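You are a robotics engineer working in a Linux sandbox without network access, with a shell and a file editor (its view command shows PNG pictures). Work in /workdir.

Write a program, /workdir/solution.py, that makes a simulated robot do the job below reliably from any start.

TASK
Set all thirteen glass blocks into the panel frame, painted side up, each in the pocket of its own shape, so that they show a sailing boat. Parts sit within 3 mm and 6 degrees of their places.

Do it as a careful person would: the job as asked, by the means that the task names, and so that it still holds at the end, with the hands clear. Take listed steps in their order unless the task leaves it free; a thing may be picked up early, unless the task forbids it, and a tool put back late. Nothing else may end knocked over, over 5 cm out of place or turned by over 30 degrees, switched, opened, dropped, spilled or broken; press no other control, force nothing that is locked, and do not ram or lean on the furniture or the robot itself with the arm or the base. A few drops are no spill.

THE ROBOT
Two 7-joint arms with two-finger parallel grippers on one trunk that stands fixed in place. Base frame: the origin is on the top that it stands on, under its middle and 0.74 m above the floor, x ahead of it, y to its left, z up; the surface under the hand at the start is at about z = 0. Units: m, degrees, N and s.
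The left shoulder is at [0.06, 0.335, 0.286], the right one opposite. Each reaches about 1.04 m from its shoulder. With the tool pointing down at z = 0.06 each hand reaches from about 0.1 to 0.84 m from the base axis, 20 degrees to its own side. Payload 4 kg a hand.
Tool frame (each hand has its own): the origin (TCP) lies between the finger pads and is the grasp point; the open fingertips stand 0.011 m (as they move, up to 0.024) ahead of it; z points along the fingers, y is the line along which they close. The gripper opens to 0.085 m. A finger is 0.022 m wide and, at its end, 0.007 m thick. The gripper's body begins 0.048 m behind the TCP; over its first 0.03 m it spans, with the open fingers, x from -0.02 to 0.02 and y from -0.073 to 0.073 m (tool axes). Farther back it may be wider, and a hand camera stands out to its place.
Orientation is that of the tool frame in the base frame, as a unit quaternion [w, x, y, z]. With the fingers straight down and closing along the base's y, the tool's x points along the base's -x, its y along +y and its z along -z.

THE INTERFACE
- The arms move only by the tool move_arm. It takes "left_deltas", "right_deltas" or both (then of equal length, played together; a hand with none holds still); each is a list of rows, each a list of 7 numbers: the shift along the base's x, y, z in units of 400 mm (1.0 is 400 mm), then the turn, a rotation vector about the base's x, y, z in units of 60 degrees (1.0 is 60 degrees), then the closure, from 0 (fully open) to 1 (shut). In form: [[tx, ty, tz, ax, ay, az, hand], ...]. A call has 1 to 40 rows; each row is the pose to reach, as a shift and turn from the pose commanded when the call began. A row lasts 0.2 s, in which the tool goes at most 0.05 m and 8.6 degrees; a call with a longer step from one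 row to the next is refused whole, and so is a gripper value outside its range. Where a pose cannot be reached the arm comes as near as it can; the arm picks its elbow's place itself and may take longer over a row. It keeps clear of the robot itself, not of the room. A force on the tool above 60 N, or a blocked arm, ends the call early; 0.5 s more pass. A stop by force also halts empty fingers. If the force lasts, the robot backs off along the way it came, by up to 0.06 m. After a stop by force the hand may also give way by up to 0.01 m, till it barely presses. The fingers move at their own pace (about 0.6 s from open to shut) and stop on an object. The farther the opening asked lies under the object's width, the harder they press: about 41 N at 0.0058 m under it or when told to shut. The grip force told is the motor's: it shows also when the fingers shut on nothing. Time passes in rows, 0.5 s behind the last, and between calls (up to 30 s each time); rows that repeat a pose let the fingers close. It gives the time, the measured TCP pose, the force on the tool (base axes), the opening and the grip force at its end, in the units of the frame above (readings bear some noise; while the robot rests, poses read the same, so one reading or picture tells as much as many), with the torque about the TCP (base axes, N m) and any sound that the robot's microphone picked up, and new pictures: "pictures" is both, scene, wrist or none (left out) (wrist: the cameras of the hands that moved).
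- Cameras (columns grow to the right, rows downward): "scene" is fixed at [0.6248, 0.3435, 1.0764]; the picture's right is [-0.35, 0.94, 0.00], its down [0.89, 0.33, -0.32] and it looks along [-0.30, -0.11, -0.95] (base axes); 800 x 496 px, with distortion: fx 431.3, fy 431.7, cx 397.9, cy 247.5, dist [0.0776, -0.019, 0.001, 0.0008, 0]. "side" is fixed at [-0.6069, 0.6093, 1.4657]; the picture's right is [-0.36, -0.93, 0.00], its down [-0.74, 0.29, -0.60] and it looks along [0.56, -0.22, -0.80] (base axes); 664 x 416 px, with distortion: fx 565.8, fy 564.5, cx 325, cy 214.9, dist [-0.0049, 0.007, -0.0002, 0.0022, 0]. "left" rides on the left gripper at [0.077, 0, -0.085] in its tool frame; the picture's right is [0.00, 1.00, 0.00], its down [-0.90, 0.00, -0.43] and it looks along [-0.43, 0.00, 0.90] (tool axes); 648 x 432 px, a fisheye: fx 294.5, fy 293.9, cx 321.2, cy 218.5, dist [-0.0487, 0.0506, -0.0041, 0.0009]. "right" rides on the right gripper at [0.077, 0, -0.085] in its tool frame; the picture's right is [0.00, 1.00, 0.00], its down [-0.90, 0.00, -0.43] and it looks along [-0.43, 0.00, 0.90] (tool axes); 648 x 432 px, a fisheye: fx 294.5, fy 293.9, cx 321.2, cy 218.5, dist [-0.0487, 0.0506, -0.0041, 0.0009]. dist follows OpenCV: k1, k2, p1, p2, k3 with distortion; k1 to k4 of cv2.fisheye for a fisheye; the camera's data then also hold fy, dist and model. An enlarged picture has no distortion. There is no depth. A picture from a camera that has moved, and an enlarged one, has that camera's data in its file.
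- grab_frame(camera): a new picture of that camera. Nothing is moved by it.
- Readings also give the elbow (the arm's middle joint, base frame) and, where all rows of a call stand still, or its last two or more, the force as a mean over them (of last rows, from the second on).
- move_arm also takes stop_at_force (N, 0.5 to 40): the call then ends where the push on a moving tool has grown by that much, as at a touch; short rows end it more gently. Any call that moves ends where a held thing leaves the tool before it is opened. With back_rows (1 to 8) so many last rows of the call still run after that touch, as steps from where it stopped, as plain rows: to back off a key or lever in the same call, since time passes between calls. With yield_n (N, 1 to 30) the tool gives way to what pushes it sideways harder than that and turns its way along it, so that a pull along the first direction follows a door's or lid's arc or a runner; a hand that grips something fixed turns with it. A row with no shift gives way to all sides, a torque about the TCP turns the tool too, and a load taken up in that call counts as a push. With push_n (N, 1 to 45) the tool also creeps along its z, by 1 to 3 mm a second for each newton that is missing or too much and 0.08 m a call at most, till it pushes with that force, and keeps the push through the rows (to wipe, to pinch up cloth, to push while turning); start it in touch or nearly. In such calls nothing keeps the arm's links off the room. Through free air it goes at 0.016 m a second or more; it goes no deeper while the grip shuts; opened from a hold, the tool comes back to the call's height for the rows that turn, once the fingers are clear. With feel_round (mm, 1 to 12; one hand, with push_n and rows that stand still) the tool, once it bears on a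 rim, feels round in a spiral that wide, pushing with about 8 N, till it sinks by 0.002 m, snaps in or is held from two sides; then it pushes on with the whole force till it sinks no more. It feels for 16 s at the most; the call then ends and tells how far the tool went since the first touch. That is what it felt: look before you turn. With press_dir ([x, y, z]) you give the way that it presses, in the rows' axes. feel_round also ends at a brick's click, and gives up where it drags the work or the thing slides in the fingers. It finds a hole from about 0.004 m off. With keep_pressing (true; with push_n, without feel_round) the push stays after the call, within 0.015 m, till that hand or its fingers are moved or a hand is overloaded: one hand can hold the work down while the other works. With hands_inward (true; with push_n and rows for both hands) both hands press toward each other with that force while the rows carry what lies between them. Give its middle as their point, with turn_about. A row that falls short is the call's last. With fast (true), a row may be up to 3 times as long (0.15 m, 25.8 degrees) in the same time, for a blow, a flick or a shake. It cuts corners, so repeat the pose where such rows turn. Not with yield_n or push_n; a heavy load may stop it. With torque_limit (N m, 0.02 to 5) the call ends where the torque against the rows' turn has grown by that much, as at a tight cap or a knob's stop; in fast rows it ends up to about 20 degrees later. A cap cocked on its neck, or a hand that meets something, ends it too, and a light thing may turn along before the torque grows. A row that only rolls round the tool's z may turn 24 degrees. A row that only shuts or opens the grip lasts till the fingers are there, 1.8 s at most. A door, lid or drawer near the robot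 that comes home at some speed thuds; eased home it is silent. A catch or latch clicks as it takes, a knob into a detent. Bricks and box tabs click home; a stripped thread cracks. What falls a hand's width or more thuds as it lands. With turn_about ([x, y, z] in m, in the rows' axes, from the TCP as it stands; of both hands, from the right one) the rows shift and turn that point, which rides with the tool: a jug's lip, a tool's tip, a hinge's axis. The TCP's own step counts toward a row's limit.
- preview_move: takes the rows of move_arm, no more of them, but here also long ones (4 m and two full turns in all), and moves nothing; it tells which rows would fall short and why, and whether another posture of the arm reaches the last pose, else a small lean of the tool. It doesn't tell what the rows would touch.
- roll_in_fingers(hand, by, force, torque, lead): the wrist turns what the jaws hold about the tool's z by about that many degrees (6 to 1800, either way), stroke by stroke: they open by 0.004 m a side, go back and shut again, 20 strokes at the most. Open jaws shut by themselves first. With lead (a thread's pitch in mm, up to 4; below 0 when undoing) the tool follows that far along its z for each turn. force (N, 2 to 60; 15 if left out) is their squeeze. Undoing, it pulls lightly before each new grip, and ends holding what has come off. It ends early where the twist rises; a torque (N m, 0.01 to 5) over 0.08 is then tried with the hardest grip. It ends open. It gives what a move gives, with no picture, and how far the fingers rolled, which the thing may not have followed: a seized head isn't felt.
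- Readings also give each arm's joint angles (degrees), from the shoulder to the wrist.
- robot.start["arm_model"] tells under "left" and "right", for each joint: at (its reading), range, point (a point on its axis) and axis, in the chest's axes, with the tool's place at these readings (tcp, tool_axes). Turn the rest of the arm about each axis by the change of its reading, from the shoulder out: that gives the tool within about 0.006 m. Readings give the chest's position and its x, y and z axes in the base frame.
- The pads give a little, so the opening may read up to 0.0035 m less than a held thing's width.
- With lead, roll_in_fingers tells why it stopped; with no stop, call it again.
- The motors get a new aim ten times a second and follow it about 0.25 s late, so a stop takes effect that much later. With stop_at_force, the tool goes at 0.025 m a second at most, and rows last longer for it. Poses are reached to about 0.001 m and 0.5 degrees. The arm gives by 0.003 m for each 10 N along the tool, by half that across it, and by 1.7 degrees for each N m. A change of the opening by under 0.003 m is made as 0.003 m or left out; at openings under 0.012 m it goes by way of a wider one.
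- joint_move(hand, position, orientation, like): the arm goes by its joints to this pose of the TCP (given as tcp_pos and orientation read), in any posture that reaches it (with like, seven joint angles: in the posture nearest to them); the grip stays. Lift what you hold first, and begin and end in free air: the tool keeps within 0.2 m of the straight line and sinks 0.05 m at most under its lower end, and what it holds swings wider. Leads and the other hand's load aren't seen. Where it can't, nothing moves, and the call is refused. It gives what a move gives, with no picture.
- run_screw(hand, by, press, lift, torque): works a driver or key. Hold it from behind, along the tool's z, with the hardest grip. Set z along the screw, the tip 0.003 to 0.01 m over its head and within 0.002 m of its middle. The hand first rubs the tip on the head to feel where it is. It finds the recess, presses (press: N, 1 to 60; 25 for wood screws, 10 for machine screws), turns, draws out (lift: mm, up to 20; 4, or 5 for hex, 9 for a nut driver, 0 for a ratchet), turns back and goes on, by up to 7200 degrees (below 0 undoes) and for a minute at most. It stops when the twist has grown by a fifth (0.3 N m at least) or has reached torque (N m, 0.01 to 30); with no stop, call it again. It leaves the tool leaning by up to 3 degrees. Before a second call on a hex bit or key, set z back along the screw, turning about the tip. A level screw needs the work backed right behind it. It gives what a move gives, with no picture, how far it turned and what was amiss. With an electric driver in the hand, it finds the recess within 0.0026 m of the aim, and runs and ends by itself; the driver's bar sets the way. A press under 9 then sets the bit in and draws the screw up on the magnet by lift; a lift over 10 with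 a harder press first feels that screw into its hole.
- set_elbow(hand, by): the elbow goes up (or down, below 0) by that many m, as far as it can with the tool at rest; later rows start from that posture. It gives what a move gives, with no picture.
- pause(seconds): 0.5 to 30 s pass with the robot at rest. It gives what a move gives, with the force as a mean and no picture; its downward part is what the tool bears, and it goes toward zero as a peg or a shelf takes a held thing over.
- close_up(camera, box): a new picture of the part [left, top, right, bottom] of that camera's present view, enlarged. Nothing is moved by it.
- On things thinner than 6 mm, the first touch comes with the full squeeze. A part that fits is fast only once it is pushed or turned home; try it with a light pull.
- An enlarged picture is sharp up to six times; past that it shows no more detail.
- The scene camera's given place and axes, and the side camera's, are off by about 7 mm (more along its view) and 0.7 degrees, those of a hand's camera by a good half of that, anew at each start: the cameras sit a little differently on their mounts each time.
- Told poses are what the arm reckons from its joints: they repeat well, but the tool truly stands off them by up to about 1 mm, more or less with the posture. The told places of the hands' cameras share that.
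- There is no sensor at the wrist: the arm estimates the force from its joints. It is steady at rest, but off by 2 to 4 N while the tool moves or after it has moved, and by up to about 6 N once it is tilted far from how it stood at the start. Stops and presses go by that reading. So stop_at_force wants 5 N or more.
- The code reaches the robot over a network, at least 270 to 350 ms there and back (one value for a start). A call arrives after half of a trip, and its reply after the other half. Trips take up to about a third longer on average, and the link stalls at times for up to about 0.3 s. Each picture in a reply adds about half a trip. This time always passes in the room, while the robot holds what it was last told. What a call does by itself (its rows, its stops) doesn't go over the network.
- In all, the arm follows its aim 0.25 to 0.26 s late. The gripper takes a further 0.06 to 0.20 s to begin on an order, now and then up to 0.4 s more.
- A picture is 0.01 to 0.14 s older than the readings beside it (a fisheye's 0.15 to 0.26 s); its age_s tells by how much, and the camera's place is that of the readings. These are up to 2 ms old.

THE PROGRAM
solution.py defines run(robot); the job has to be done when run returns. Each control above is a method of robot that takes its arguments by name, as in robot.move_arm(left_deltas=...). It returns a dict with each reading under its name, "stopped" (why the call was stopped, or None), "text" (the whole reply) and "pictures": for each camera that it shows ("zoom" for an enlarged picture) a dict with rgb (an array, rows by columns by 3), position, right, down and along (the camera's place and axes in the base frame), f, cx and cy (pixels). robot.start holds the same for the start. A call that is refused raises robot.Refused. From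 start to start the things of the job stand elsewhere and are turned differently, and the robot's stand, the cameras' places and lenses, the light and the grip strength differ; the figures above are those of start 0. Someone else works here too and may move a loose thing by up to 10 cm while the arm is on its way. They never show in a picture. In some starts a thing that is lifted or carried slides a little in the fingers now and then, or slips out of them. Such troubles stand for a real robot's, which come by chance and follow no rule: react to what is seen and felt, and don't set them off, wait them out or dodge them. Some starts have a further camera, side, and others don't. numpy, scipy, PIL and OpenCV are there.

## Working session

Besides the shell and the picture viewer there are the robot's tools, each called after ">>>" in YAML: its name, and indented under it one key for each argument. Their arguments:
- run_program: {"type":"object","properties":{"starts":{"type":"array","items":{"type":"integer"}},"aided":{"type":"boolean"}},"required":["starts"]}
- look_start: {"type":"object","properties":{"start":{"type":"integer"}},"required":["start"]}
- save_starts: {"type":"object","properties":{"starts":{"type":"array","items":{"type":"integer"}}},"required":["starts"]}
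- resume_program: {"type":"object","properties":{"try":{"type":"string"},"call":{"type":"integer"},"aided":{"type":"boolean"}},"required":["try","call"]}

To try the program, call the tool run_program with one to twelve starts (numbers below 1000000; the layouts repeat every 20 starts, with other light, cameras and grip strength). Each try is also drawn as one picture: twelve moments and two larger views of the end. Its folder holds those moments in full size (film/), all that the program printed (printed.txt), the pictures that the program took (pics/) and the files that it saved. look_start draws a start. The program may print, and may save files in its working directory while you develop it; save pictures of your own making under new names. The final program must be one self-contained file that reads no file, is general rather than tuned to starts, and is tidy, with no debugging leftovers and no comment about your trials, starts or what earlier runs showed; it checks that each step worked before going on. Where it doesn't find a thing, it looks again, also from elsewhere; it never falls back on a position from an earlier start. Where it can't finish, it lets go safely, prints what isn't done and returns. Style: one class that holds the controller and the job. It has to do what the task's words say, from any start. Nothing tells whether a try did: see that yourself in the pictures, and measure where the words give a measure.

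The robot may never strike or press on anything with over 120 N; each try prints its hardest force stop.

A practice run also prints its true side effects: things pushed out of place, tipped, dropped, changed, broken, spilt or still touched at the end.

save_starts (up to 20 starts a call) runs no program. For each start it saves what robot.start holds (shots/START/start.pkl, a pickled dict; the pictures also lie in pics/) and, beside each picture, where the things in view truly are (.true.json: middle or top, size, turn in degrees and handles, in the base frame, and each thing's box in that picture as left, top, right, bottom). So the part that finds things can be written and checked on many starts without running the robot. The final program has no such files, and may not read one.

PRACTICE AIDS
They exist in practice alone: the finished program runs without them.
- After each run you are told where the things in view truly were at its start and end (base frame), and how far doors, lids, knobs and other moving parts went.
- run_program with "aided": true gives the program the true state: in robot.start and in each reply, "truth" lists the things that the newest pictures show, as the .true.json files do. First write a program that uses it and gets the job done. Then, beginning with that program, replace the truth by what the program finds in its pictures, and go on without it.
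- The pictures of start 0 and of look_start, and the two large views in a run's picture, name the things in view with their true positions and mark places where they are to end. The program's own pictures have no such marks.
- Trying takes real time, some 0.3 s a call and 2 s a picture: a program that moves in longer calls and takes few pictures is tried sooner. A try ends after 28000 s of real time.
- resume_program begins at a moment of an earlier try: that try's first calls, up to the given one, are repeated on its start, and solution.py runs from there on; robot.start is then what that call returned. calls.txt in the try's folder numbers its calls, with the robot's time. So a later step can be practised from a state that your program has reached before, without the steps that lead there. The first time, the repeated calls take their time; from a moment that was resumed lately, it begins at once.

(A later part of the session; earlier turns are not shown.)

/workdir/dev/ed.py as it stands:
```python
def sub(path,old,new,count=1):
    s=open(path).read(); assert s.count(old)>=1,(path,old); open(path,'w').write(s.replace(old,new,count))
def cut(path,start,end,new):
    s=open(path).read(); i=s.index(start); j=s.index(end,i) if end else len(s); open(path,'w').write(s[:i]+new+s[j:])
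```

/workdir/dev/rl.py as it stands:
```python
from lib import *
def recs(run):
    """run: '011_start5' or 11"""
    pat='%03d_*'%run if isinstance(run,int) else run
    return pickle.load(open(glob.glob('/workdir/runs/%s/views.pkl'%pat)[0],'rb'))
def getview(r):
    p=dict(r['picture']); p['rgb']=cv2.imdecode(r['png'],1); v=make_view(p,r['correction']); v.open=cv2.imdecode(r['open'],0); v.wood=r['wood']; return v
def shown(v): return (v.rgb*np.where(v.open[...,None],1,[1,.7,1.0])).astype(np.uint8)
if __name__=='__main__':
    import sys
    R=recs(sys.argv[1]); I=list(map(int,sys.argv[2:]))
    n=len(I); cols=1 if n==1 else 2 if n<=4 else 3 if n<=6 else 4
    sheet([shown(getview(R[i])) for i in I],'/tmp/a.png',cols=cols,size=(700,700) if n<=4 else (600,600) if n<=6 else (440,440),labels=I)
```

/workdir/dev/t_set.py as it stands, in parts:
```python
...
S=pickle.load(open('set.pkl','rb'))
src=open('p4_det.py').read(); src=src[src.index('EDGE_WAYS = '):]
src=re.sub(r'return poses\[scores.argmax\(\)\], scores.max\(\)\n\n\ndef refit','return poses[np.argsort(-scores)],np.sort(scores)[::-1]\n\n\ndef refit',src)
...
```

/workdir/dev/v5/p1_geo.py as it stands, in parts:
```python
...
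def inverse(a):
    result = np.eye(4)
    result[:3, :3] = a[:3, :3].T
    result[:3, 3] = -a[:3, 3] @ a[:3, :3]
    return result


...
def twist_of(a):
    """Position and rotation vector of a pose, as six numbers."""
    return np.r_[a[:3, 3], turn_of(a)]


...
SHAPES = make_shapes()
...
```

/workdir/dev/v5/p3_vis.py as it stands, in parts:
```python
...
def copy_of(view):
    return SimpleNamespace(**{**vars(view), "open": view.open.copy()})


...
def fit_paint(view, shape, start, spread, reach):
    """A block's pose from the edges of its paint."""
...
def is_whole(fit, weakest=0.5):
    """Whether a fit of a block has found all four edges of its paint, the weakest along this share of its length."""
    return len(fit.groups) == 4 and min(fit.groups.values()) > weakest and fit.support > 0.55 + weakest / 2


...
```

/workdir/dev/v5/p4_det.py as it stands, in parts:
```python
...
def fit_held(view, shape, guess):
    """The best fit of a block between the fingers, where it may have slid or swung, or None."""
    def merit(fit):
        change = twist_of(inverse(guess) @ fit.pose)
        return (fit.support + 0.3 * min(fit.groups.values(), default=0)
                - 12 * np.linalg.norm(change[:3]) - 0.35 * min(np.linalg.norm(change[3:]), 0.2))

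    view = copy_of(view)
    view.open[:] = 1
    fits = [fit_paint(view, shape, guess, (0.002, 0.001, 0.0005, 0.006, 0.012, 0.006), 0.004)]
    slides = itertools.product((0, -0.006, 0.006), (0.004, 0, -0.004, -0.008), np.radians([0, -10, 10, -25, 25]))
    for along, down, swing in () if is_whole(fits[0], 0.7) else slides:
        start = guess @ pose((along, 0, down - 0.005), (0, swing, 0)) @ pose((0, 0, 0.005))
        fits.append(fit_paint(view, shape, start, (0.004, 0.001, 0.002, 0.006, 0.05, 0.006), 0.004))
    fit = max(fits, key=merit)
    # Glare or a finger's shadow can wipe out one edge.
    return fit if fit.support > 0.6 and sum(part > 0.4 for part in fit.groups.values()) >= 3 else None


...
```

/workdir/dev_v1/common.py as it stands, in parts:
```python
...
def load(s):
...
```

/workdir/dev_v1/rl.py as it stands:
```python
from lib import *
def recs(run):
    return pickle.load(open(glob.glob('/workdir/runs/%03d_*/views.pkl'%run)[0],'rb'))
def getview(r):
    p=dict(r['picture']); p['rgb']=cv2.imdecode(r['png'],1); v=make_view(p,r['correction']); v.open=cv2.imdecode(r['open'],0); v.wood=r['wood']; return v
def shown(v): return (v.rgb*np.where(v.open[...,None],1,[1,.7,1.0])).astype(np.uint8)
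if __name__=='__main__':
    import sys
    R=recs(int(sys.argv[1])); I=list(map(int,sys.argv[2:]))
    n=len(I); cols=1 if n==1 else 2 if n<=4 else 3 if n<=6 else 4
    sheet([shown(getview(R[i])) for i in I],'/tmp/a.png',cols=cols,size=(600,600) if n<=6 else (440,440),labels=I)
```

View /tmp/a.png

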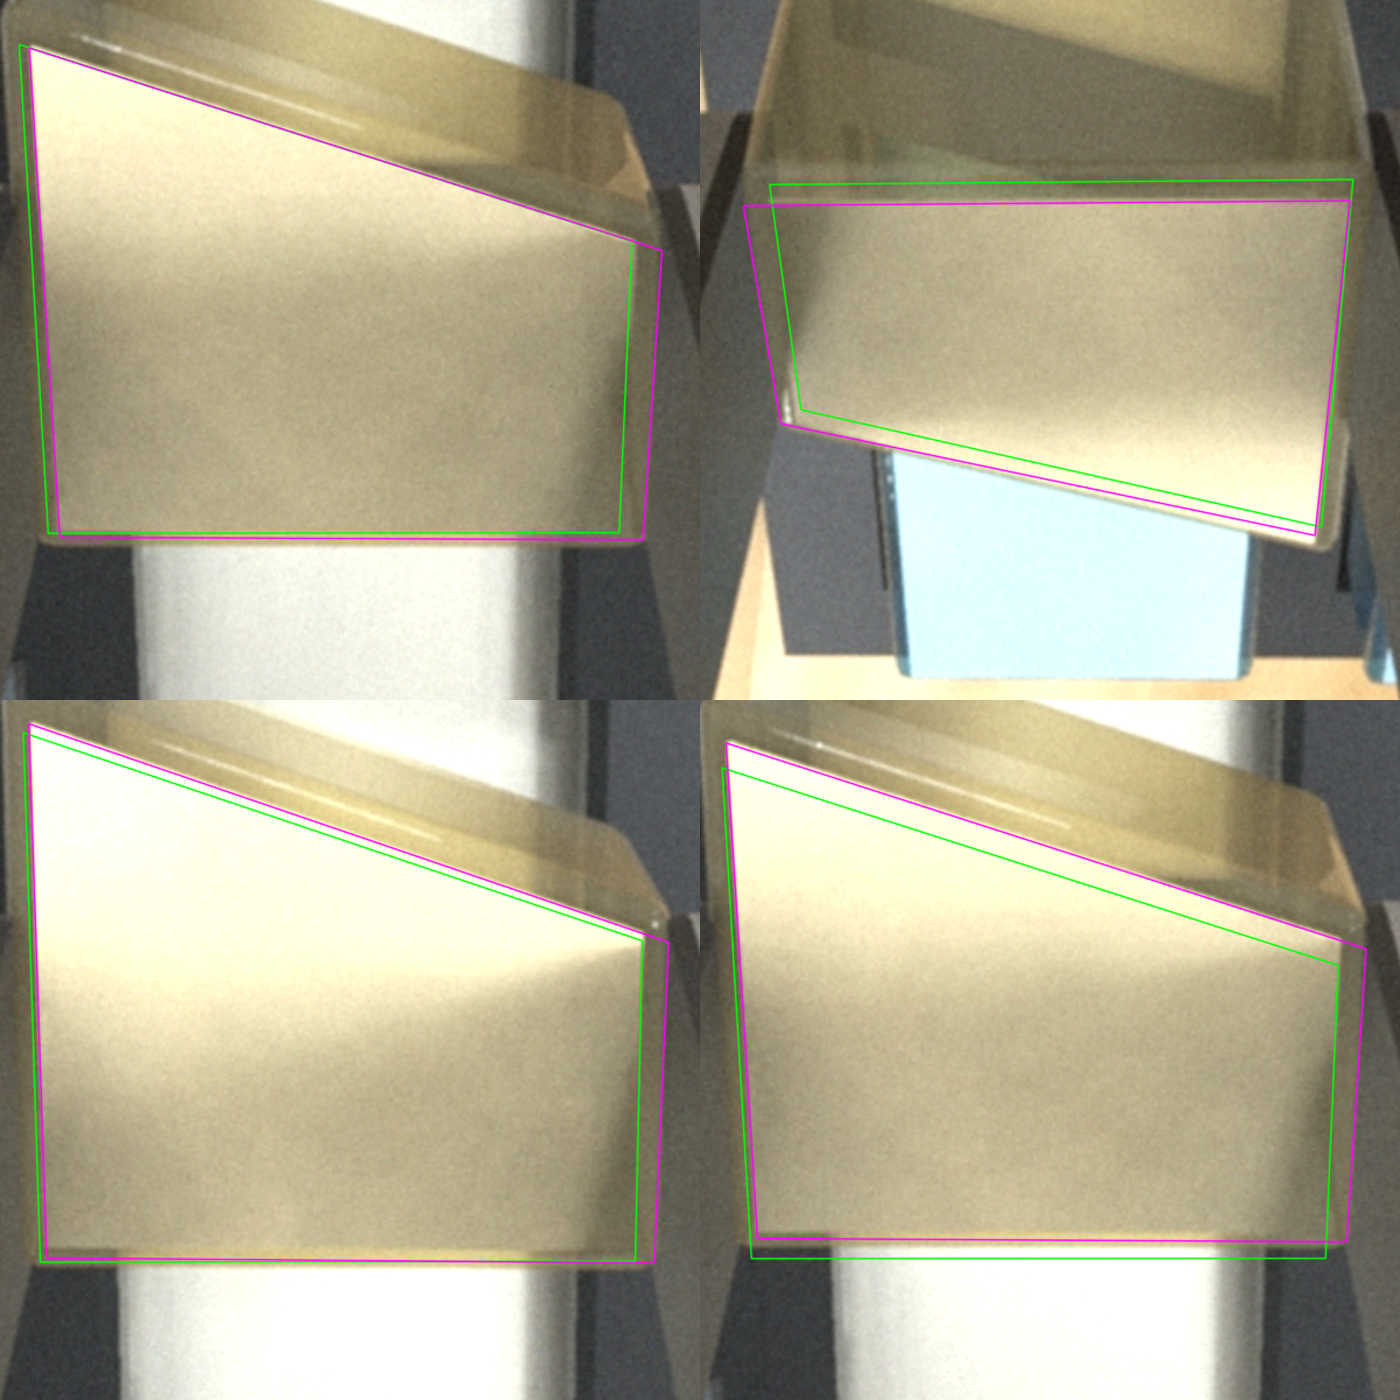

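```bash
cd /workdir/dev; export OMP_NUM_THREADS=1; cat > t_h8.py <<'E'
from drops import *
H=[h for f in ('held.pkl','held_018.pkl','held_old.pkl') for h in pickle.load(open(f,'rb')) if h['k']==0 and h['run']!='018_start100' and not h['run'].startswith('015')]
def d(a,b): t=twist_of(inverse(a)@b); return np.r_[t[:3]*1000,np.degrees(t[3:])].round(1)
g=lambda f:' '.join('%.2f'%f.groups.get(k,-1) for k in range(4))
out=[]
for i,h in list(enumerate(H))[int(sys.argv[1])::2]:
    v=getview(h['rec']); sh=SHAPES[h['name']]
    vv=copy_of(v); vv.open[:]=1
    f0=fit_paint(vv,sh,h['guess'],(0.002, 0.001, 0.0005, 0.006, 0.012, 0.006), 0.004)
    if is_whole(f0,.7): continue
    f=fit_held(v,sh,h['guess'])
    e=d(f0.pose,f.pose) if f else np.ones(6)*99
    if np.linalg.norm(e[:3])>1.2 or np.linalg.norm(e[3:])>1.5:
        print(i,h['run'],h['v'],h['name'],'| %.2f'%f0.support,g(f0),d(h['guess'],f0.pose)[[0,1,2,4]],'|',('%.2f '%f.support+g(f)+' '+str(d(h['guess'],f.pose)[[0,1,2,4]])) if f else None)
print(len(H))
E
python3 t_h8.py 0 > /tmp/o0 & python3 t_h8.py 1 > /tmp/o1; wait; sort -n /tmp/o0 /tmp/o1
```

```text
0 019_start100 15 navy | 0.31 0.07 0.00 0.81 0.00 [-0.  -2.2 -0.   0.2] | 0.90 0.83 1.00 0.86 1.00 [-1.  -1.2 -8.5  0.8]
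2 019_start100 24 blue | 0.76 0.33 1.00 0.95 0.94 [ 2.5 -0.5 -0.9 -0.5] | 0.86 0.58 1.00 0.97 1.00 [ 1.2  0.  -3.5 -0.4]
4 019_start100 30 white | 0.54 0.42 0.52 0.14 0.97 [-5.1  0.  -0.8  0.2] | 0.93 0.77 0.96 1.00 1.00 [-2.3 -1.  -6.  -5. ]
5 019_start100 33 orange | 0.72 0.58 0.86 0.94 0.56 [-3.2 -0.5 -0.4  0.6] | 0.86 0.50 1.00 0.94 1.00 [ 0.2 -1.3 -2.7  4.2]
7 019_start100 39 pale blue | 0.64 0.44 0.00 1.00 1.00 [-2.3 -1.5 -0.5  1.6] | 0.95 0.81 1.00 1.00 1.00 [-0.6 -0.9 -3.6  0.7]
70 019_start114 26 orange | 0.86 0.88 0.97 0.41 1.00 [-1.5 -1.1  0.2 -0. ] | 0.88 0.88 0.97 0.65 0.93 [ 0.5 -0.4  3.2 -2.3]
78 019_start115 11 navy | 0.66 0.24 0.94 0.69 1.00 [ 2.   0.2 -0.9 -0.5] | 0.80 0.79 0.94 0.64 1.00 [ 0.1  0.3 -4.   2. ]
81 019_start115 20 left sky | 0.55 0.06 0.10 0.89 1.00 [ 1.3  0.7 -0.   0.5] | 1.00 1.00 1.00 1.00 1.00 [ 2.1  1.4 -3.2  4.6]
97 019_start116 29 right sky | 0.84 0.22 1.00 0.96 0.97 [-0.8  0.7 -0.2  0.8] | 0.86 0.39 1.00 0.96 0.93 [-1.7  0.4  0.9  1.8]
113 019_start117 37 cream | 0.72 0.67 0.30 1.00 1.00 [-0.4 -0.4 -0.  -0.4] | 0.73 0.67 0.39 0.92 1.00 [-0.4 -0.4 -0.  -2. ]
150 020_start116 29 right sky | 0.84 0.22 1.00 0.96 0.97 [-1.1  0.3  0.2  0.5] | 0.88 0.67 1.00 0.86 0.93 [ 3.8  2.  -5.4 -3.4]
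170 020_start121 11 navy | 0.73 0.62 0.33 0.89 1.00 [-1.9 -0.5  0.8  0.5] | 0.95 0.93 1.00 0.92 1.00 [ 0.4  0.1 -3.9  1.7]
171 020_start121 17 teal | 0.70 0.79 1.00 0.77 0.11 [ 1.5  1.2  0.4 -0.7] | 0.89 0.81 1.00 0.87 1.00 [-1.2  0.6 -4.  -1.4]
195 020_start122 49 green | 0.76 0.85 1.00 1.00 0.18 [ 2.7  0.1  0.4 -0.3] | 0.94 0.88 1.00 0.91 1.00 [ 0.6 -0.5 -4.1 -1.7]
226 020_start125 28 white | 0.88 0.87 0.67 1.00 1.00 [-0.1  0.2  0.1  0. ] | 0.94 0.81 0.96 1.00 1.00 [ 1.6  0.9 -3.4 -1.4]
228 020_start125 37 right sky | 0.67 0.33 0.19 1.00 1.00 [ 1.   0.3  0.1 -0.6] | 0.85 0.28 0.93 1.00 1.00 [2.4 0.2 0.5 1.3]
230 020_start125 43 cream | 0.70 0.57 0.48 1.00 0.84 [ 0.1 -0.2 -0.6 -0.6] | 0.76 0.57 0.52 1.00 1.00 [ 0.3 -0.2 -0.6 -2.2]
233 020_start125 56 red | 0.67 0.43 0.18 0.90 1.00 [-0.   0.4  0.4  0.1] | 0.83 0.55 1.00 0.92 1.00 [ 1.   0.9 -3.6  0.4]
259 020_start127 46 red | 0.80 0.34 1.00 1.00 0.95 [ 2.7 -0.4 -0.5 -2. ] | 0.97 0.91 1.00 1.00 1.00 [ 1.4  0.1 -3.8  0.1]
282 020_start129 35 cream | 0.70 0.38 1.00 0.08 1.00 [-3.7 -0.1  0.4 -0.6] | 0.85 0.62 0.96 0.77 1.00 [-2.9 -0.3 -0.7 -2.4]
292 021_start130 26 orange | 0.69 0.81 0.24 0.76 1.00 [-1.2 -0.9  0.   0.4] | 0.93 0.77 1.00 0.94 1.00 [ 0.1 -0.3 -3.1  4. ]
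293 021_start130 29 right sky | 0.59 0.78 0.48 0.96 0.21 [ 2.  -1.7 -0.6 -0.8] | 0.80 0.56 0.56 1.00 1.00 [ 0.  -0.9 -2.8 -2.6]
309 021_start131 42 yellow | 0.69 1.00 1.00 0.55 0.00 [ 0.9  0.1 -0.7  0.5] | 0.95 1.00 1.00 0.85 1.00 [-0.2 -0.4 -4.5 -0.4]
339 021_start134 11 navy | 0.73 0.83 1.00 0.83 0.06 [-0.8  1.1  0.6 -0.1] | 0.80 0.62 1.00 0.86 0.76 [-2.9  1.   1.1 -3. ]
340 021_start134 15 teal | 0.80 0.88 0.17 0.93 1.00 [-3.1  1.5 -0.4 -0.5] | 0.92 0.93 1.00 0.80 1.00 [-0.5  0.8 -6.2 -1. ]
341 021_start134 18 blue | 0.64 0.06 1.00 0.82 1.00 [-3.2  0.4 -0.7  0.7] | 0.91 0.88 1.00 0.84 1.00 [-1.2  0.8 -4.1 -1.9]
342 021_start134 21 left sky | 0.80 0.35 1.00 0.67 1.00 [ 2.8 -0.1 -0.  -0. ] | 0.88 0.82 1.00 0.67 1.00 [ 1.3  0.4 -2.3  1.5]
347 021_start134 41 cream | 0.22 0.29 0.26 0.08 0.20 [-0.4  0.5 -0.1 -0.1] | 0.89 0.67 1.00 0.85 1.00 [ 0.4  0.5 -3.6 -2.3]
348 021_start134 45 yellow | 0.82 0.98 1.00 0.94 0.00 [ 0.3  1.1  0.1 -0.3] | 0.95 1.00 1.00 0.87 1.00 [ 0.1  0.5 -4.2 -0. ]
362 021_start135 41 aqua | 0.63 1.00 0.05 0.37 1.00 [-0.9  0.3  0.5  0.2] | 1.00 1.00 1.00 1.00 1.00 [ 0.2 -0.2 -4.  -0.3]
364 021_start135 50 green | 0.86 0.91 0.95 0.59 1.00 [-0.8 -0.   0.1  0.3] | 0.97 0.97 1.00 0.91 1.00 [ 1.5 -0.5 -4.2 -1.9]
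399 021_start138 37 cream | 0.83 1.00 0.91 0.08 1.00 [ 0.2  0.6 -0.1 -0.2] | 0.91 1.00 0.87 0.69 1.00 [-1.   1.2  3.   3.1]
400 021_start138 41 cream | 0.87 0.95 0.96 0.31 1.00 [-1.3  0.2  0.2 -0.7] | 0.91 0.95 0.96 0.62 1.00 [ 1.8  0.8  3.2 -3.2]
401 021_start138 45 cream | 0.82 1.00 0.91 0.00 1.00 [-0.4  0.3 -0.3 -0.2] | 0.93 1.00 0.91 0.69 1.00 [-1.1  0.9  3.1  3.8]
402 021_start138 49 cream | 0.84 1.00 0.96 0.08 1.00 [-1.3  0.3 -0.4 -0.2] | 0.94 1.00 0.87 0.85 1.00 [-2.7  1.   3.   3.4]
441 021_start141 35 pale blue | 0.74 0.06 1.00 0.97 1.00 [ 0.8 -1.  -1.5 -0.8] | 0.99 0.97 1.00 1.00 1.00 [ 0.1 -0.9 -2.9  0.3]
453 018_start101 34 right sky | 0.80 0.44 1.00 0.64 1.00 [-0.3  1.1 -0.7  0.2] | 0.83 0.61 1.00 0.64 1.00 [-2.2  0.4  1.9  2.3]
468 018_start102 37 cream | 0.76 0.62 1.00 0.08 1.00 [-2.7  0.2 -0.4 -0.5] | 0.90 0.67 1.00 0.92 1.00 [-1.2 -0.3 -2.7 -2.9]
471 018_start102 49 red | 0.82 0.89 1.00 0.94 0.14 [ 0.9 -1.5  0.1  0.1] | 0.94 0.86 1.00 0.95 1.00 [-0.4 -0.6 -4.9  0. ]
472 018_start102 52 green | 0.67 0.79 1.00 0.82 0.05 [ 2.1  0.1 -0.4 -0.4] | 0.93 0.82 1.00 0.95 1.00 [-0.1 -0.4 -5.6 -3.6]
499 018_start105 13 navy | 0.52 0.31 0.61 0.86 0.06 [ 1.4  0.3  0.8 -0.1] | 0.81 0.62 0.56 1.00 1.00 [ 1.5  0.6 -4.8 -5.1]
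503 018_start105 25 white | 0.86 0.87 0.59 1.00 1.00 [-0.  -0.4 -1.2 -0.2] | 0.92 0.74 0.96 1.00 1.00 [ 1.9  0.1 -5.3 -2.3]
505 018_start105 31 right sky | 0.85 0.33 1.00 0.89 1.00 [3.  0.  0.1 0. ] | 0.93 0.72 1.00 0.93 1.00 [ 1.  -0.4  3.1  2.2]
509 018_start105 43 aqua | 0.84 0.59 0.86 1.00 1.00 [ 1.   1.  -0.2 -0.1] | 0.87 0.59 1.00 1.00 1.00 [ 1.1  1.  -0.2 -1.9]
543 018_start108 29 orange | 0.75 0.31 0.76 1.00 1.00 [ 0.7  0.7 -1.7  0.8] | 0.93 0.73 1.00 1.00 1.00 [ 0.9  0.8 -2.5  2.6]
546 018_start108 38 cream | 0.28 0.14 0.52 0.54 0.04 [-0.6 -0.4 -0.7 -0.2] | 0.89 0.81 0.78 1.00 1.00 [-1.6 -0.1 -3.  -4.5]
552 018_start109 14 teal | 0.78 0.93 1.00 0.83 0.11 [-1.9 -0.1  0.5 -0.3] | 0.97 0.98 1.00 0.93 1.00 [-2.7 -0.9 -5.9 -0.7]
561 018_start109 46 aqua | 0.42 0.70 0.24 0.63 0.00 [-1.1  0.3  0.   0.1] | 0.93 0.78 1.00 1.00 1.00 [-1.  -0.3 -4.5  2.6]
564 019_start100 15 navy | 0.31 0.07 0.00 0.81 0.00 [-0.  -2.2 -0.   0.2] | 0.90 0.83 1.00 0.86 1.00 [-1.  -1.2 -8.5  0.8]
566 019_start100 24 blue | 0.76 0.33 1.00 0.95 0.94 [ 2.5 -0.5 -0.9 -0.5] | 0.86 0.58 1.00 0.97 1.00 [ 1.2  0.  -3.5 -0.4]
568 019_start100 30 white | 0.54 0.42 0.52 0.14 0.97 [-5.1  0.  -0.8  0.2] | 0.93 0.77 0.96 1.00 1.00 [-2.3 -1.  -6.  -5. ]
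569 019_start100 33 orange | 0.72 0.58 0.86 0.94 0.56 [-3.2 -0.5 -0.4  0.6] | 0.86 0.50 1.00 0.94 1.00 [ 0.2 -1.3 -2.7  4.2]
571 019_start100 39 pale blue | 0.64 0.44 0.00 1.00 1.00 [-2.3 -1.5 -0.5  1.6] | 0.95 0.81 1.00 1.00 1.00 [-0.6 -0.9 -3.6  0.7]
634 019_start114 26 orange | 0.86 0.88 0.97 0.41 1.00 [-1.5 -1.1  0.2 -0. ] | 0.88 0.88 0.97 0.65 0.93 [ 0.5 -0.4  3.2 -2.3]
642 019_start115 11 navy | 0.66 0.24 0.94 0.69 1.00 [ 2.   0.2 -0.9 -0.5] | 0.80 0.79 0.94 0.64 1.00 [ 0.1  0.3 -4.   2. ]
645 019_start115 20 left sky | 0.55 0.06 0.10 0.89 1.00 [ 1.3  0.7 -0.   0.5] | 1.00 1.00 1.00 1.00 1.00 [ 2.1  1.4 -3.2  4.6]
661 019_start116 29 right sky | 0.84 0.22 1.00 0.96 0.97 [-0.8  0.7 -0.2  0.8] | 0.86 0.39 1.00 0.96 0.93 [-1.7  0.4  0.9  1.8]
677 019_start117 37 cream | 0.72 0.67 0.30 1.00 1.00 [-0.4 -0.4 -0.  -0.4] | 0.73 0.67 0.39 0.92 1.00 [-0.4 -0.4 -0.  -2. ]
724 011_start2 22 left sky | 0.74 0.71 0.28 1.00 1.00 [-2.8  0.  -0.8  0.1] | 0.98 0.88 1.00 1.00 1.00 [-1.1  0.7 -4.2  1.7]
738 011_start3 25 white | 0.88 0.81 1.00 0.67 1.00 [ 0.6  0.7 -1.8  0.1] | 0.95 0.84 1.00 1.00 1.00 [ 1.   0.6 -2.1 -1.7]
740 011_start3 31 right sky | 0.68 0.78 1.00 1.00 0.00 [ 1.4 -0.6  0.3 -0.7] | 0.97 0.83 1.00 1.00 1.00 [-0.   0.1 -2.6 -2.4]
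747 011_start5 13 navy | 0.86 0.62 0.89 0.97 1.00 [ 2.  -0.8 -0.5 -0.2] | 0.89 0.66 0.94 1.00 1.00 [ 2.  -0.8 -0.6 -2.3]
748 011_start5 17 teal | 0.55 0.74 0.28 0.73 0.06 [ 1.6 -0.2 -0.6  0. ] | 0.85 0.79 0.61 1.00 1.00 [-1.  -0.7 -5.5 -2.3]
752 011_start5 29 orange | 0.86 0.46 1.00 1.00 1.00 [ 1.1  0.  -0.2 -0.2] | 0.92 0.69 1.00 1.00 1.00 [-0.4 -0.6  2.7  1.9]
753 011_start5 32 right sky | 0.82 0.28 1.00 0.82 1.00 [ 1.  -1.  -0.3 -0.1] | 0.86 0.50 1.00 0.82 1.00 [-0.8 -1.5  2.3  2. ]
756 011_start5 50 cream | 0.37 0.14 0.52 1.00 0.08 [ 1.1 -0.  -0.9 -0.8] | 0.77 0.52 0.61 1.00 1.00 [ 3.2 -0.5  1.7 -4.2]
758 011_start5 61 aqua | 0.80 0.44 0.90 1.00 1.00 [ 1.4  0.5 -0.2 -0.1] | 0.83 0.44 1.00 1.00 1.00 [ 1.6  0.6 -0.2 -2.1]
816 012_start29 17 blue | 0.68 0.00 1.00 0.97 1.00 [-0.  -0.2 -0.9  0. ] | 0.92 0.79 1.00 0.97 1.00 [ 0.2 -0.  -2.5 -2.1]
823 012_start29 40 yellow | 0.81 0.98 1.00 0.91 0.00 [ 1.5  0.5 -0.7  0.9] | 0.97 1.00 1.00 0.92 1.00 [ 0.3 -0.2 -4.9  0.3]
829 012_start30 17 blue | 0.64 0.27 0.53 0.84 1.00 [-2.9  0.1 -0.1  0.5] | 0.85 0.79 0.76 0.87 1.00 [-0.5  0.7 -4.4 -1.2]
874 013_start34 41 cream | 0.93 1.00 1.00 0.62 0.96 [ 2.1 -0.2  0.2  0.1] | 0.96 1.00 1.00 1.00 0.88 [ 4.7  0.6  3.7 -2.2]
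885 013_start35 32 right sky | 0.72 0.11 0.56 0.96 1.00 [-2.2 -0.6 -0.4  0.5] | 1.00 1.00 1.00 1.00 1.00 [-0.6  0.1 -2.8 -0.3]
887 013_start35 40 cream | 0.59 0.95 1.00 0.15 0.12 [ 0.1  0.5  0.2 -0.3] | 1.00 1.00 1.00 1.00 1.00 [-1.4 -0.2 -2.8 -4.3]
889 013_start35 46 aqua | 0.74 1.00 0.00 0.95 1.00 [-1.2  0.7  0.6  0.5] | 1.00 1.00 1.00 1.00 1.00 [ 0.2  0.3 -4.5  1.2]
916 013_start37 48 red | 0.75 0.57 0.27 0.95 1.00 [-2.  -1.1  0.1  0.3] | 0.97 0.93 1.00 0.98 1.00 [-0.6 -0.3 -4.   0.3]
921 013_start38 22 left sky | 0.73 1.00 1.00 0.67 0.33 [-2.   0.4 -0.4  0.6] | 0.77 1.00 1.00 0.70 0.44 [-3.5  0.3 -0.3 -1.6]
967 016_start43 59 aqua | 0.76 0.81 1.00 0.26 0.89 [ 1.3 -0.7 -0.4 -0.1] | 0.88 0.85 1.00 0.68 1.00 [ 1.9 -0.7 -0.8  2.7]
974 016_start44 22 left sky | 0.62 0.06 0.28 0.96 1.00 [-2.9  0.  -0.5  0.3] | 1.00 1.00 1.00 1.00 1.00 [-0.8  0.9 -4.6  3.1]
978 016_start44 37 cream | 0.79 0.62 0.65 1.00 0.96 [ 1.8  0.7  0.4 -0. ] | 0.87 0.76 1.00 0.92 0.80 [-1.4  0.   4.5  2.6]
980 016_start44 45 cream | 0.82 0.38 1.00 0.85 1.00 [2.2 1.1 0.1 0.1] | 0.96 0.95 1.00 0.85 1.00 [ 4.6  0.5  3.8 -0.1]
1001 016_start46 21 left sky | 0.71 0.71 0.31 0.93 0.93 [-2.5 -0.6 -0.   0.1] | 0.94 0.94 1.00 0.93 0.89 [-0.3  0.2 -3.2  2.2]
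1012
1012
```

```bash
cd /workdir/dev; export OMP_NUM_THREADS=1; cat > /tmp/e.py <<'E'
from ed import *
sub('p4_det.py','''    slides = itertools.product((0, -0.006, 0.006), (0.004, 0, -0.004, -0.008), np.radians([0, -10, 10, -25, 25]))
''','''    slides = itertools.product((0, -0.006, 0.006), (0, -0.004, -0.008), np.radians([0, -10, 10, -25, 25]))
''')
sub('p4_det.py','''        fits.append(fit_paint(view, shape, start, (0.004, 0.001, 0.002, 0.006, 0.05, 0.006), 0.004))
    fit = max(fits, key=merit)
''','''        fit = fit_paint(view, shape, start, (0.004, 0.001, 0.002, 0.006, 0.05, 0.006), 0.004)
        # A block does not slide upward: such a fit has taken the glass rim for the edge of the paint.
        if (inverse(guess) @ fit.pose)[2, 3] < 0.0015:
            fits.append(fit)
    fit = max(fits, key=merit)
''')
E
PYTHONPATH=. python3 /tmp/e.py; cp /tmp/o0 /tmp/p0; cp /tmp/o1 /tmp/p1; python3 t_h8.py 0 > /tmp/o0 & python3 t_h8.py 1 > /tmp/o1; wait; diff <(sort -n /tmp/p0 /tmp/p1) <(sort -n /tmp/o0 /tmp/o1) | grep '^[<>]'
```

```text
< 70 019_start114 26 orange | 0.86 0.88 0.97 0.41 1.00 [-1.5 -1.1  0.2 -0. ] | 0.88 0.88 0.97 0.65 0.93 [ 0.5 -0.4  3.2 -2.3]
< 81 019_start115 20 left sky | 0.55 0.06 0.10 0.89 1.00 [ 1.3  0.7 -0.   0.5] | 1.00 1.00 1.00 1.00 1.00 [ 2.1  1.4 -3.2  4.6]
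< 97 019_start116 29 right sky | 0.84 0.22 1.00 0.96 0.97 [-0.8  0.7 -0.2  0.8] | 0.86 0.39 1.00 0.96 0.93 [-1.7  0.4  0.9  1.8]
> 81 019_start115 20 left sky | 0.55 0.06 0.10 0.89 1.00 [ 1.3  0.7 -0.   0.5] | 1.00 1.00 1.00 1.00 1.00 [ 2.1  1.4 -3.3  4.6]
> 97 019_start116 29 right sky | 0.84 0.22 1.00 0.96 0.97 [-0.8  0.7 -0.2  0.8] | 0.88 0.50 1.00 0.89 1.00 [ 3.9  2.2 -5.5 -2.9]
< 171 020_start121 17 teal | 0.70 0.79 1.00 0.77 0.11 [ 1.5  1.2  0.4 -0.7] | 0.89 0.81 1.00 0.87 1.00 [-1.2  0.6 -4.  -1.4]
> 171 020_start121 17 teal | 0.70 0.79 1.00 0.77 0.11 [ 1.5  1.2  0.4 -0.7] | 0.89 0.81 1.00 0.87 1.00 [-1.3  0.6 -4.  -1.3]
< 233 020_start125 56 red | 0.67 0.43 0.18 0.90 1.00 [-0.   0.4  0.4  0.1] | 0.83 0.55 1.00 0.92 1.00 [ 1.   0.9 -3.6  0.4]
> 233 020_start125 56 red | 0.67 0.43 0.18 0.90 1.00 [-0.   0.4  0.4  0.1] | 0.83 0.55 1.00 0.92 1.00 [ 1.   0.9 -3.7  0.4]
< 282 020_start129 35 cream | 0.70 0.38 1.00 0.08 1.00 [-3.7 -0.1  0.4 -0.6] | 0.85 0.62 0.96 0.77 1.00 [-2.9 -0.3 -0.7 -2.4]
< 292 021_start130 26 orange | 0.69 0.81 0.24 0.76 1.00 [-1.2 -0.9  0.   0.4] | 0.93 0.77 1.00 0.94 1.00 [ 0.1 -0.3 -3.1  4. ]
< 293 021_start130 29 right sky | 0.59 0.78 0.48 0.96 0.21 [ 2.  -1.7 -0.6 -0.8] | 0.80 0.56 0.56 1.00 1.00 [ 0.  -0.9 -2.8 -2.6]
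> 282 020_start129 35 cream | 0.70 0.38 1.00 0.08 1.00 [-3.7 -0.1  0.4 -0.6] | 0.83 0.67 0.83 0.77 1.00 [ 0.1  0.3 -4.8 -5.5]
> 292 021_start130 26 orange | 0.69 0.81 0.24 0.76 1.00 [-1.2 -0.9  0.   0.4] | 0.93 0.77 1.00 0.94 1.00 [ 0.2 -0.3 -3.2  4. ]
> 293 021_start130 29 right sky | 0.59 0.78 0.48 0.96 0.21 [ 2.  -1.7 -0.6 -0.8] | 0.79 0.56 0.52 1.00 1.00 [ 0.  -0.9 -2.8 -2.6]
< 339 021_start134 11 navy | 0.73 0.83 1.00 0.83 0.06 [-0.8  1.1  0.6 -0.1] | 0.80 0.62 1.00 0.86 0.76 [-2.9  1.   1.1 -3. ]
< 399 021_start138 37 cream | 0.83 1.00 0.91 0.08 1.00 [ 0.2  0.6 -0.1 -0.2] | 0.91 1.00 0.87 0.69 1.00 [-1.   1.2  3.   3.1]
< 400 021_start138 41 cream | 0.87 0.95 0.96 0.31 1.00 [-1.3  0.2  0.2 -0.7] | 0.91 0.95 0.96 0.62 1.00 [ 1.8  0.8  3.2 -3.2]
< 401 021_start138 45 cream | 0.82 1.00 0.91 0.00 1.00 [-0.4  0.3 -0.3 -0.2] | 0.93 1.00 0.91 0.69 1.00 [-1.1  0.9  3.1  3.8]
< 402 021_start138 49 cream | 0.84 1.00 0.96 0.08 1.00 [-1.3  0.3 -0.4 -0.2] | 0.94 1.00 0.87 0.85 1.00 [-2.7  1.   3.   3.4]
< 453 018_start101 34 right sky | 0.80 0.44 1.00 0.64 1.00 [-0.3  1.1 -0.7  0.2] | 0.83 0.61 1.00 0.64 1.00 [-2.2  0.4  1.9  2.3]
< 505 018_start105 31 right sky | 0.85 0.33 1.00 0.89 1.00 [3.  0.  0.1 0. ] | 0.93 0.72 1.00 0.93 1.00 [ 1.  -0.4  3.1  2.2]
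< 509 018_start105 43 aqua | 0.84 0.59 0.86 1.00 1.00 [ 1.   1.  -0.2 -0.1] | 0.87 0.59 1.00 1.00 1.00 [ 1.1  1.  -0.2 -1.9]
> 509 018_start105 43 aqua | 0.84 0.59 0.86 1.00 1.00 [ 1.   1.  -0.2 -0.1] | 0.87 0.59 1.00 1.00 1.00 [ 1.1  1.  -0.3 -2. ]
< 546 018_start108 38 cream | 0.28 0.14 0.52 0.54 0.04 [-0.6 -0.4 -0.7 -0.2] | 0.89 0.81 0.78 1.00 1.00 [-1.6 -0.1 -3.  -4.5]
> 546 018_start108 38 cream | 0.28 0.14 0.52 0.54 0.04 [-0.6 -0.4 -0.7 -0.2] | 0.77 0.81 0.35 1.00 1.00 [-1.6 -0.  -3.  -3.5]
< 634 019_start114 26 orange | 0.86 0.88 0.97 0.41 1.00 [-1.5 -1.1  0.2 -0. ] | 0.88 0.88 0.97 0.65 0.93 [ 0.5 -0.4  3.2 -2.3]
< 645 019_start115 20 left sky | 0.55 0.06 0.10 0.89 1.00 [ 1.3  0.7 -0.   0.5] | 1.00 1.00 1.00 1.00 1.00 [ 2.1  1.4 -3.2  4.6]
< 661 019_start116 29 right sky | 0.84 0.22 1.00 0.96 0.97 [-0.8  0.7 -0.2  0.8] | 0.86 0.39 1.00 0.96 0.93 [-1.7  0.4  0.9  1.8]
> 645 019_start115 20 left sky | 0.55 0.06 0.10 0.89 1.00 [ 1.3  0.7 -0.   0.5] | 1.00 1.00 1.00 1.00 1.00 [ 2.1  1.4 -3.3  4.6]
> 661 019_start116 29 right sky | 0.84 0.22 1.00 0.96 0.97 [-0.8  0.7 -0.2  0.8] | 0.88 0.50 1.00 0.89 1.00 [ 3.9  2.2 -5.5 -2.9]
< 740 011_start3 31 right sky | 0.68 0.78 1.00 1.00 0.00 [ 1.4 -0.6  0.3 -0.7] | 0.97 0.83 1.00 1.00 1.00 [-0.   0.1 -2.6 -2.4]
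> 740 011_start3 31 right sky | 0.68 0.78 1.00 1.00 0.00 [ 1.4 -0.6  0.3 -0.7] | 0.96 0.78 1.00 1.00 1.00 [-0.1  0.1 -2.6 -2.1]
< 752 011_start5 29 orange | 0.86 0.46 1.00 1.00 1.00 [ 1.1  0.  -0.2 -0.2] | 0.92 0.69 1.00 1.00 1.00 [-0.4 -0.6  2.7  1.9]
< 753 011_start5 32 right sky | 0.82 0.28 1.00 0.82 1.00 [ 1.  -1.  -0.3 -0.1] | 0.86 0.50 1.00 0.82 1.00 [-0.8 -1.5  2.3  2. ]
< 756 011_start5 50 cream | 0.37 0.14 0.52 1.00 0.08 [ 1.1 -0.  -0.9 -0.8] | 0.77 0.52 0.61 1.00 1.00 [ 3.2 -0.5  1.7 -4.2]
< 758 011_start5 61 aqua | 0.80 0.44 0.90 1.00 1.00 [ 1.4  0.5 -0.2 -0.1] | 0.83 0.44 1.00 1.00 1.00 [ 1.6  0.6 -0.2 -2.1]
< 816 012_start29 17 blue | 0.68 0.00 1.00 0.97 1.00 [-0.  -0.2 -0.9  0. ] | 0.92 0.79 1.00 0.97 1.00 [ 0.2 -0.  -2.5 -2.1]
> 756 011_start5 50 cream | 0.37 0.14 0.52 1.00 0.08 [ 1.1 -0.  -0.9 -0.8] | 0.72 0.43 0.57 1.00 0.96 [ 0.5  0.1 -1.4  0.8]
> 816 012_start29 17 blue | 0.68 0.00 1.00 0.97 1.00 [-0.  -0.2 -0.9  0. ] | 0.90 0.73 1.00 0.95 1.00 [ 0.2 -0.  -2.6 -1.4]
< 874 013_start34 41 cream | 0.93 1.00 1.00 0.62 0.96 [ 2.1 -0.2  0.2  0.1] | 0.96 1.00 1.00 1.00 0.88 [ 4.7  0.6  3.7 -2.2]
< 887 013_start35 40 cream | 0.59 0.95 1.00 0.15 0.12 [ 0.1  0.5  0.2 -0.3] | 1.00 1.00 1.00 1.00 1.00 [-1.4 -0.2 -2.8 -4.3]
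> 887 013_start35 40 cream | 0.59 0.95 1.00 0.15 0.12 [ 0.1  0.5  0.2 -0.3] | 1.00 1.00 1.00 1.00 1.00 [-1.4 -0.2 -2.9 -4.2]
< 978 016_start44 37 cream | 0.79 0.62 0.65 1.00 0.96 [ 1.8  0.7  0.4 -0. ] | 0.87 0.76 1.00 0.92 0.80 [-1.4  0.   4.5  2.6]
< 980 016_start44 45 cream | 0.82 0.38 1.00 0.85 1.00 [2.2 1.1 0.1 0.1] | 0.96 0.95 1.00 0.85 1.00 [ 4.6  0.5  3.8 -0.1]
```

```bash
cd /workdir/dev; awk '$1>=44 && $1<=64' ../runs/021_start139/trace.txt | head -5; grep -n "stand_back\|travel\|swing\|transfer\|joint_move\|find_way" ../runs/021_start139/trace.txt | awk -F: '$1>60' | sed -n 1,200p | cut -c1-230 | awk '{ if ($2+0>=48 && $2+0<=64) print }' | head -70
```

```text
 44  115.0     move_arm right 3 [0.318, 0.3355, 0.0345] w 0.0287 F [0.9, 0.3, 0.7] g 20.1 q [72.6, 69.9, 2.1, 36.7, 6.0, 70.5, -69.7]  
 44  115.0   = take -> True 
 45  120.6   move_arm right 23 [0.3732, 0.2549, 0.0762] w 0.0287 F [1.6, -0.5, -0.8] g 19.8 q [57.8, 55.7, -11.5, 62.2, 14.4, 56.0, -25.1]  
 45  120.6   insert right teal <3.6 0.0 11.3 y0.0 t172.0>
 46  120.6     view 14 right zoom
208: 51  129.7 transfer blue plan(right kind=[0, 180.0, 0.0, 0.0] gcost=0.00 turn=106 b=0 l=0 gap=0.046 cost=0.34 q=[81.0, 36.0, -0.0, 95.0, 0.0, 49.0, 39.0] goal=<329.7 208.5 28.9 y-134.3 t0.0>)
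209: 51  129.7     = stand_back left -> False (2.2s)
210: 51  129.7   = travel right -> False (2.2s)
212: 51  129.7 transfer blue plan(right kind=[0, 0.0, 0.0, 0.0] gcost=0.00 turn=106 b=0 l=0 gap=0.052 cost=0.35 q=[81.0, 36.0, -0.0, 95.0, 0.0, 49.0, -141.0] goal=<329.7 208.5 28.9 y-134.3 t0.0>)
213: 51  129.7     = stand_back left -> False (2.0s)
214: 51  129.7   = travel right -> False (2.0s)
216: 51  129.7 transfer blue plan(right kind=[0, 0.0, 8.0, 0.0] gcost=0.35 turn=106 b=0 l=0 gap=0.044 cost=0.69 q=[85.0, 41.0, -0.0, 85.0, 6.0, 61.0, -148.0] goal=<329.7 208.5 28.9 y-134.3 t0.0>)
217: 51  129.7     = stand_back left -> False (2.1s)
218: 51  129.7   = travel right -> False (2.1s)
220: 51  129.7 transfer blue plan(right kind=[0, 180.0, 8.0, 0.0] gcost=0.35 turn=106 b=0 l=0 gap=0.035 cost=0.73 q=[78.0, 31.0, 2.0, 104.0, -10.0, 39.0, 51.0] goal=<329.7 208.5 28.9 y-134.3 t0.0>)
221: 52  138.8       joint_move left  [0.0011, 0.1157, 0.283] w 0.034 F [0.4, 0.2, -2.8] g 0.1 q [102.9, -10.0, -2.1, 120.0, 0.0, 69.9, 106.5] dq 2.1 dx 2 
222: 52  138.8     = stand_back left -> True 
223: 53  141.8     joint_move right  [0.2363, 0.2117, 0.1169] w 0.034 F [1.8, 1.5, 0.0] g 0.1 q [66.8, 41.5, -6.8, 83.2, 3.5, 49.3, 11.6] dq 1.9 dx 5 
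224: 54  144.7     joint_move right  [0.1382, 0.135, 0.1139] w 0.034 F [0.4, 1.1, 0.8] g 0.1 q [76.3, 31.3, -0.7, 104.3, -8.1, 38.6, 49.2] dq 2.4 dx 6 
225: 54  144.7   = travel right -> True 
235: 55  144.7 transfer blue plan(right kind=[0, 0.0, 0.0, 0.0] gcost=0.60 turn=-75 b=0 l=0 gap=0.048 cost=0.77 q=[81.0, 35.0, -0.0, 96.0, 0.0, 49.0, 40.0] goal=<329.7 208.5 28.9 y-134.3 t0.0>)
236: 55  144.7     = stand_back left -> False (2.3s)
237: 55  144.7   = travel right -> False (2.3s)
239: 55  144.7 transfer blue plan(right kind=[0, 0.0, 16.0, 0.0] gcost=0.70 turn=-75 b=0 l=0 gap=0.050 cost=0.99 q=[46.0, 34.0, -37.0, 111.0, 17.0, 29.0, 32.0] goal=<329.7 208.5 28.9 y-134.3 t0.0>)
240: 56  151.4       joint_move left  [0.0011, 0.1157, 0.2831] w 0.034 F [0.4, 0.3, -2.9] g 0.0 q [102.9, -10.0, -2.1, 120.0, 0.0, 69.9, 106.5] dq 2.1 dx 2 
241: 56  151.4     = stand_back left -> True (1.7s)
242: 57  154.0     joint_move right  [0.145, 0.1217, 0.1128] w 0.034 F [2.3, 1.0, 0.6] g 0.0 q [45.7, 34.3, -36.5, 111.3, 17.0, 29.5, 31.7] dq 0.4 dx 1 
243: 57  154.0   = travel right -> True (1.7s)
```

```bash
cd /workdir/dev; cat t_plan.py; grep -n "def find_way" -A42 p6_plan.py; grep -n "FOLDS\|EASY_GAP" p[0-6]*.py; grep -n "def tightness" -A6 p6_plan.py
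```

```text
from lib import *
import sys,time
C=pickle.load(open('corr.pkl','rb'))
class Fake:
    class Refused(Exception): pass
def setup(s,side=True):
    d,T=truth(s); r=Fake(); r.start=d; g=Glazier(r)
    for c in g.cameras: g.cameras[c].correction=C.get((s,c),np.eye(4))
    vs=[g.view_of(n,p) for n,p in d['pictures'].items() if side or n!='side']; vs=[v for v in vs if v.wood is not None]
    robot = np.vstack([balls for arm in g.arms for balls in (arm.chain.column, arm_balls(arm.chain, arm.joints))])
    g.table=table_outline(vs,robot); g.frame=T['frame']; g.places={n:T[n] for n in SHAPES}
    g.moves=0;g.parks=0
    def swing(arm,way):
        g.moves+=sum(1+int(effort(a,b)/.9) for a,b in zip(way,way[1:])); arm.joints=way[-1]; arm.tool=forward(arm.chain,way[-1])[2]; return True
    g.swing=swing
    return g,T,vs
def simulate(g,verbose=True):
    out=[];t0=time.time(); gaps=[]
    for arm in g.arms:
        hs=[]
        for aim in ring(np.zeros(3), 0.045)[[0,4,8]]:
            if g.look_at([arm],apply(g.frame,aim),.26,hs) is None: out.append('NOLOOK '+arm.name)
            else: hs.append(arm.heading)
    for it in range(40):
        names=[n for n in ORDER if n not in g.seated]
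        if not names: break
        for n in names:
            p=g.plan_for(n)
            if p: break
            out.append('skip '+n)
        if not p: out.append('STUCK %s'%names); break
        if not g.travel(p.arm,p.postures[1],p.postures): out.append('NOTRAVEL '+n); g.setbacks[n].append(p.grip.kind); continue
        p.arm.joints=p.postures[-1]; gaps.append(p.gap)
        relay=p.way.relay; k=[p.grip.kind[0]]+np.round(np.degrees(p.grip.kind[2:])).astype(int).tolist()
        if relay or any(k) or p.gap<.025 or p.way.bulge or p.way.lag: out.append('%s%s:%s%s g%d%s'%('RELAY ' if relay else '',n,p.arm.name[0],k,p.gap*1000,' w' if p.way.bulge or p.way.lag else ''))
        if relay: g.places[n]=p.way.goal
        else: del g.places[n]; g.seated.append(n)
    return out,time.time()-t0
if __name__=='__main__':
    for s in map(int,sys.argv[1:]):
        g,T,_=setup(s); out,t=simulate(g); print(s,'%.0fs'%t,'jm',g.moves,' | '.join(out),flush=True)
60:def find_way(chain, start, goal, room):
61-    """The corner postures of a free way from one posture to another, or None."""
62-    ends = clearance(chain, np.array([start, goal]), room, TRAVEL_FLOOR)
63-    needed = np.interp(np.linspace(0, 1, 43), (0, 0.2, 0.8, 1), np.minimum((ends[0], 1, 1, ends[1]), 0.03)) - 0.006
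64-    random = np.random.default_rng(0)
65-    for count, spread in ((1, 0), (40, 0.05), (80, 0.2), (150, 0.45), (300, 0.8)):
66-        ways = start + np.linspace(0, 1, 4)[:, None] * (goal - start) + np.zeros((count, 1, 1))
67-        if spread:
68-            vias = start + np.sort(random.random((count, 2, 1)), 1) * (goal - start)
69-            fold = FOLDS[random.integers(len(FOLDS), size=(count, 1))]
70-            vias[..., 1:6] += random.random((count, 1, 1)) * min(1, 8 * spread) * (fold - vias[..., 1:6])
71-            ways[:, 1:3] = vias + spread * random.normal(size=(count, 2, 7)) * (1, 0.5, 1, 0.5, 1, 0.5, 1)
72-        free = (clearance(chain, between(ways, 14), room, TRAVEL_FLOOR) > needed).all(1)
73-        if free.any():
74-            best = ways[free][effort(ways[free, 1:], ways[free, :-1]).sum(1).argmin()]
75-            return best if spread else best[::3]
76-    return None
77-
78-
79-def hand_points(width, opening):
80-    """The hand's lowest corners in the tool frame, holding a block and opened around it."""
81-    corners = ((0.011, 0.001, 0), (0.011, 0.007, 0), (0.0075, 0.0135, 0.0065), (0.011, 0.007, 0.012),
82-               (0.018, 0.03, 0.036))
83-    fingers = [(x * half, side * (gap / 2 + y), tip_length(width) - back) for half, y, back in corners
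84-               for gap in (width, opening) for side in (-1, 1) for x in (-1, 0, 1)]
85-    body = [(x, side * y, z) for side in (-1, 1) for x, y, z in (
86-        (0.02, 0.056, -0.04), (-0.02, 0.056, -0.04), (0, 0.068, -0.066),
87-        (0.095, 0.015, -0.083), (-0.06, 0.03, -0.083))]
88-    return np.array(fingers + body)
89-
90-
91-def headroom(tools, points, bodies, margin):
92-    """How far points that ride with tool poses stay above the table and above the footprints of bodies on it."""
93-    points = points @ tools[..., :3, :3].swapaxes(-1, -2) + tools[..., None, :3, 3]
94-    floor = np.zeros(points.shape[:-1])
95-    for polygon, top in bodies:
96-        floor = np.maximum(floor, (depth_inside(polygon, points) > -margin) * top)
97-    return (points[..., 2] - floor).min(-1)
98-
99-
100-def has_room(place, grip, spare, bodies, margin):
101-    """Whether the hand, opened by some spare width, can stand at a block without touching anything."""
102-    tool = place @ grip.pose
p6_plan.py:10:LEAST_GAP, EASY_GAP = 0.008, 0.04
p6_plan.py:21:FOLDS = np.radians([(-10, 0, 120, 0, 70), (0, 0, 85, 0, 95), (-20, 0, 60, 0, 95), (-15, 0, 30, 0, 20)])
p6_plan.py:45:    return np.where(gap > LEAST_GAP, np.maximum(EASY_GAP - gap, 0) ** 2 / (0.02 * np.maximum(gap, LEAST_GAP)), np.inf)
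p6_plan.py:69:            fold = FOLDS[random.integers(len(FOLDS), size=(count, 1))]
44:def tightness(gap):
45-    return np.where(gap > LEAST_GAP, np.maximum(EASY_GAP - gap, 0) ** 2 / (0.02 * np.maximum(gap, LEAST_GAP)), np.inf)
46-
47-
48-def posture_cost(joints, now):
49-    """Prefers an elbow that stands high, in a posture near the present one."""
50-    return 0.15 * effort(joints, now) + 0.25 * joints[:, 2] ** 2 + 0.1 * joints[:, 4] ** 2
```

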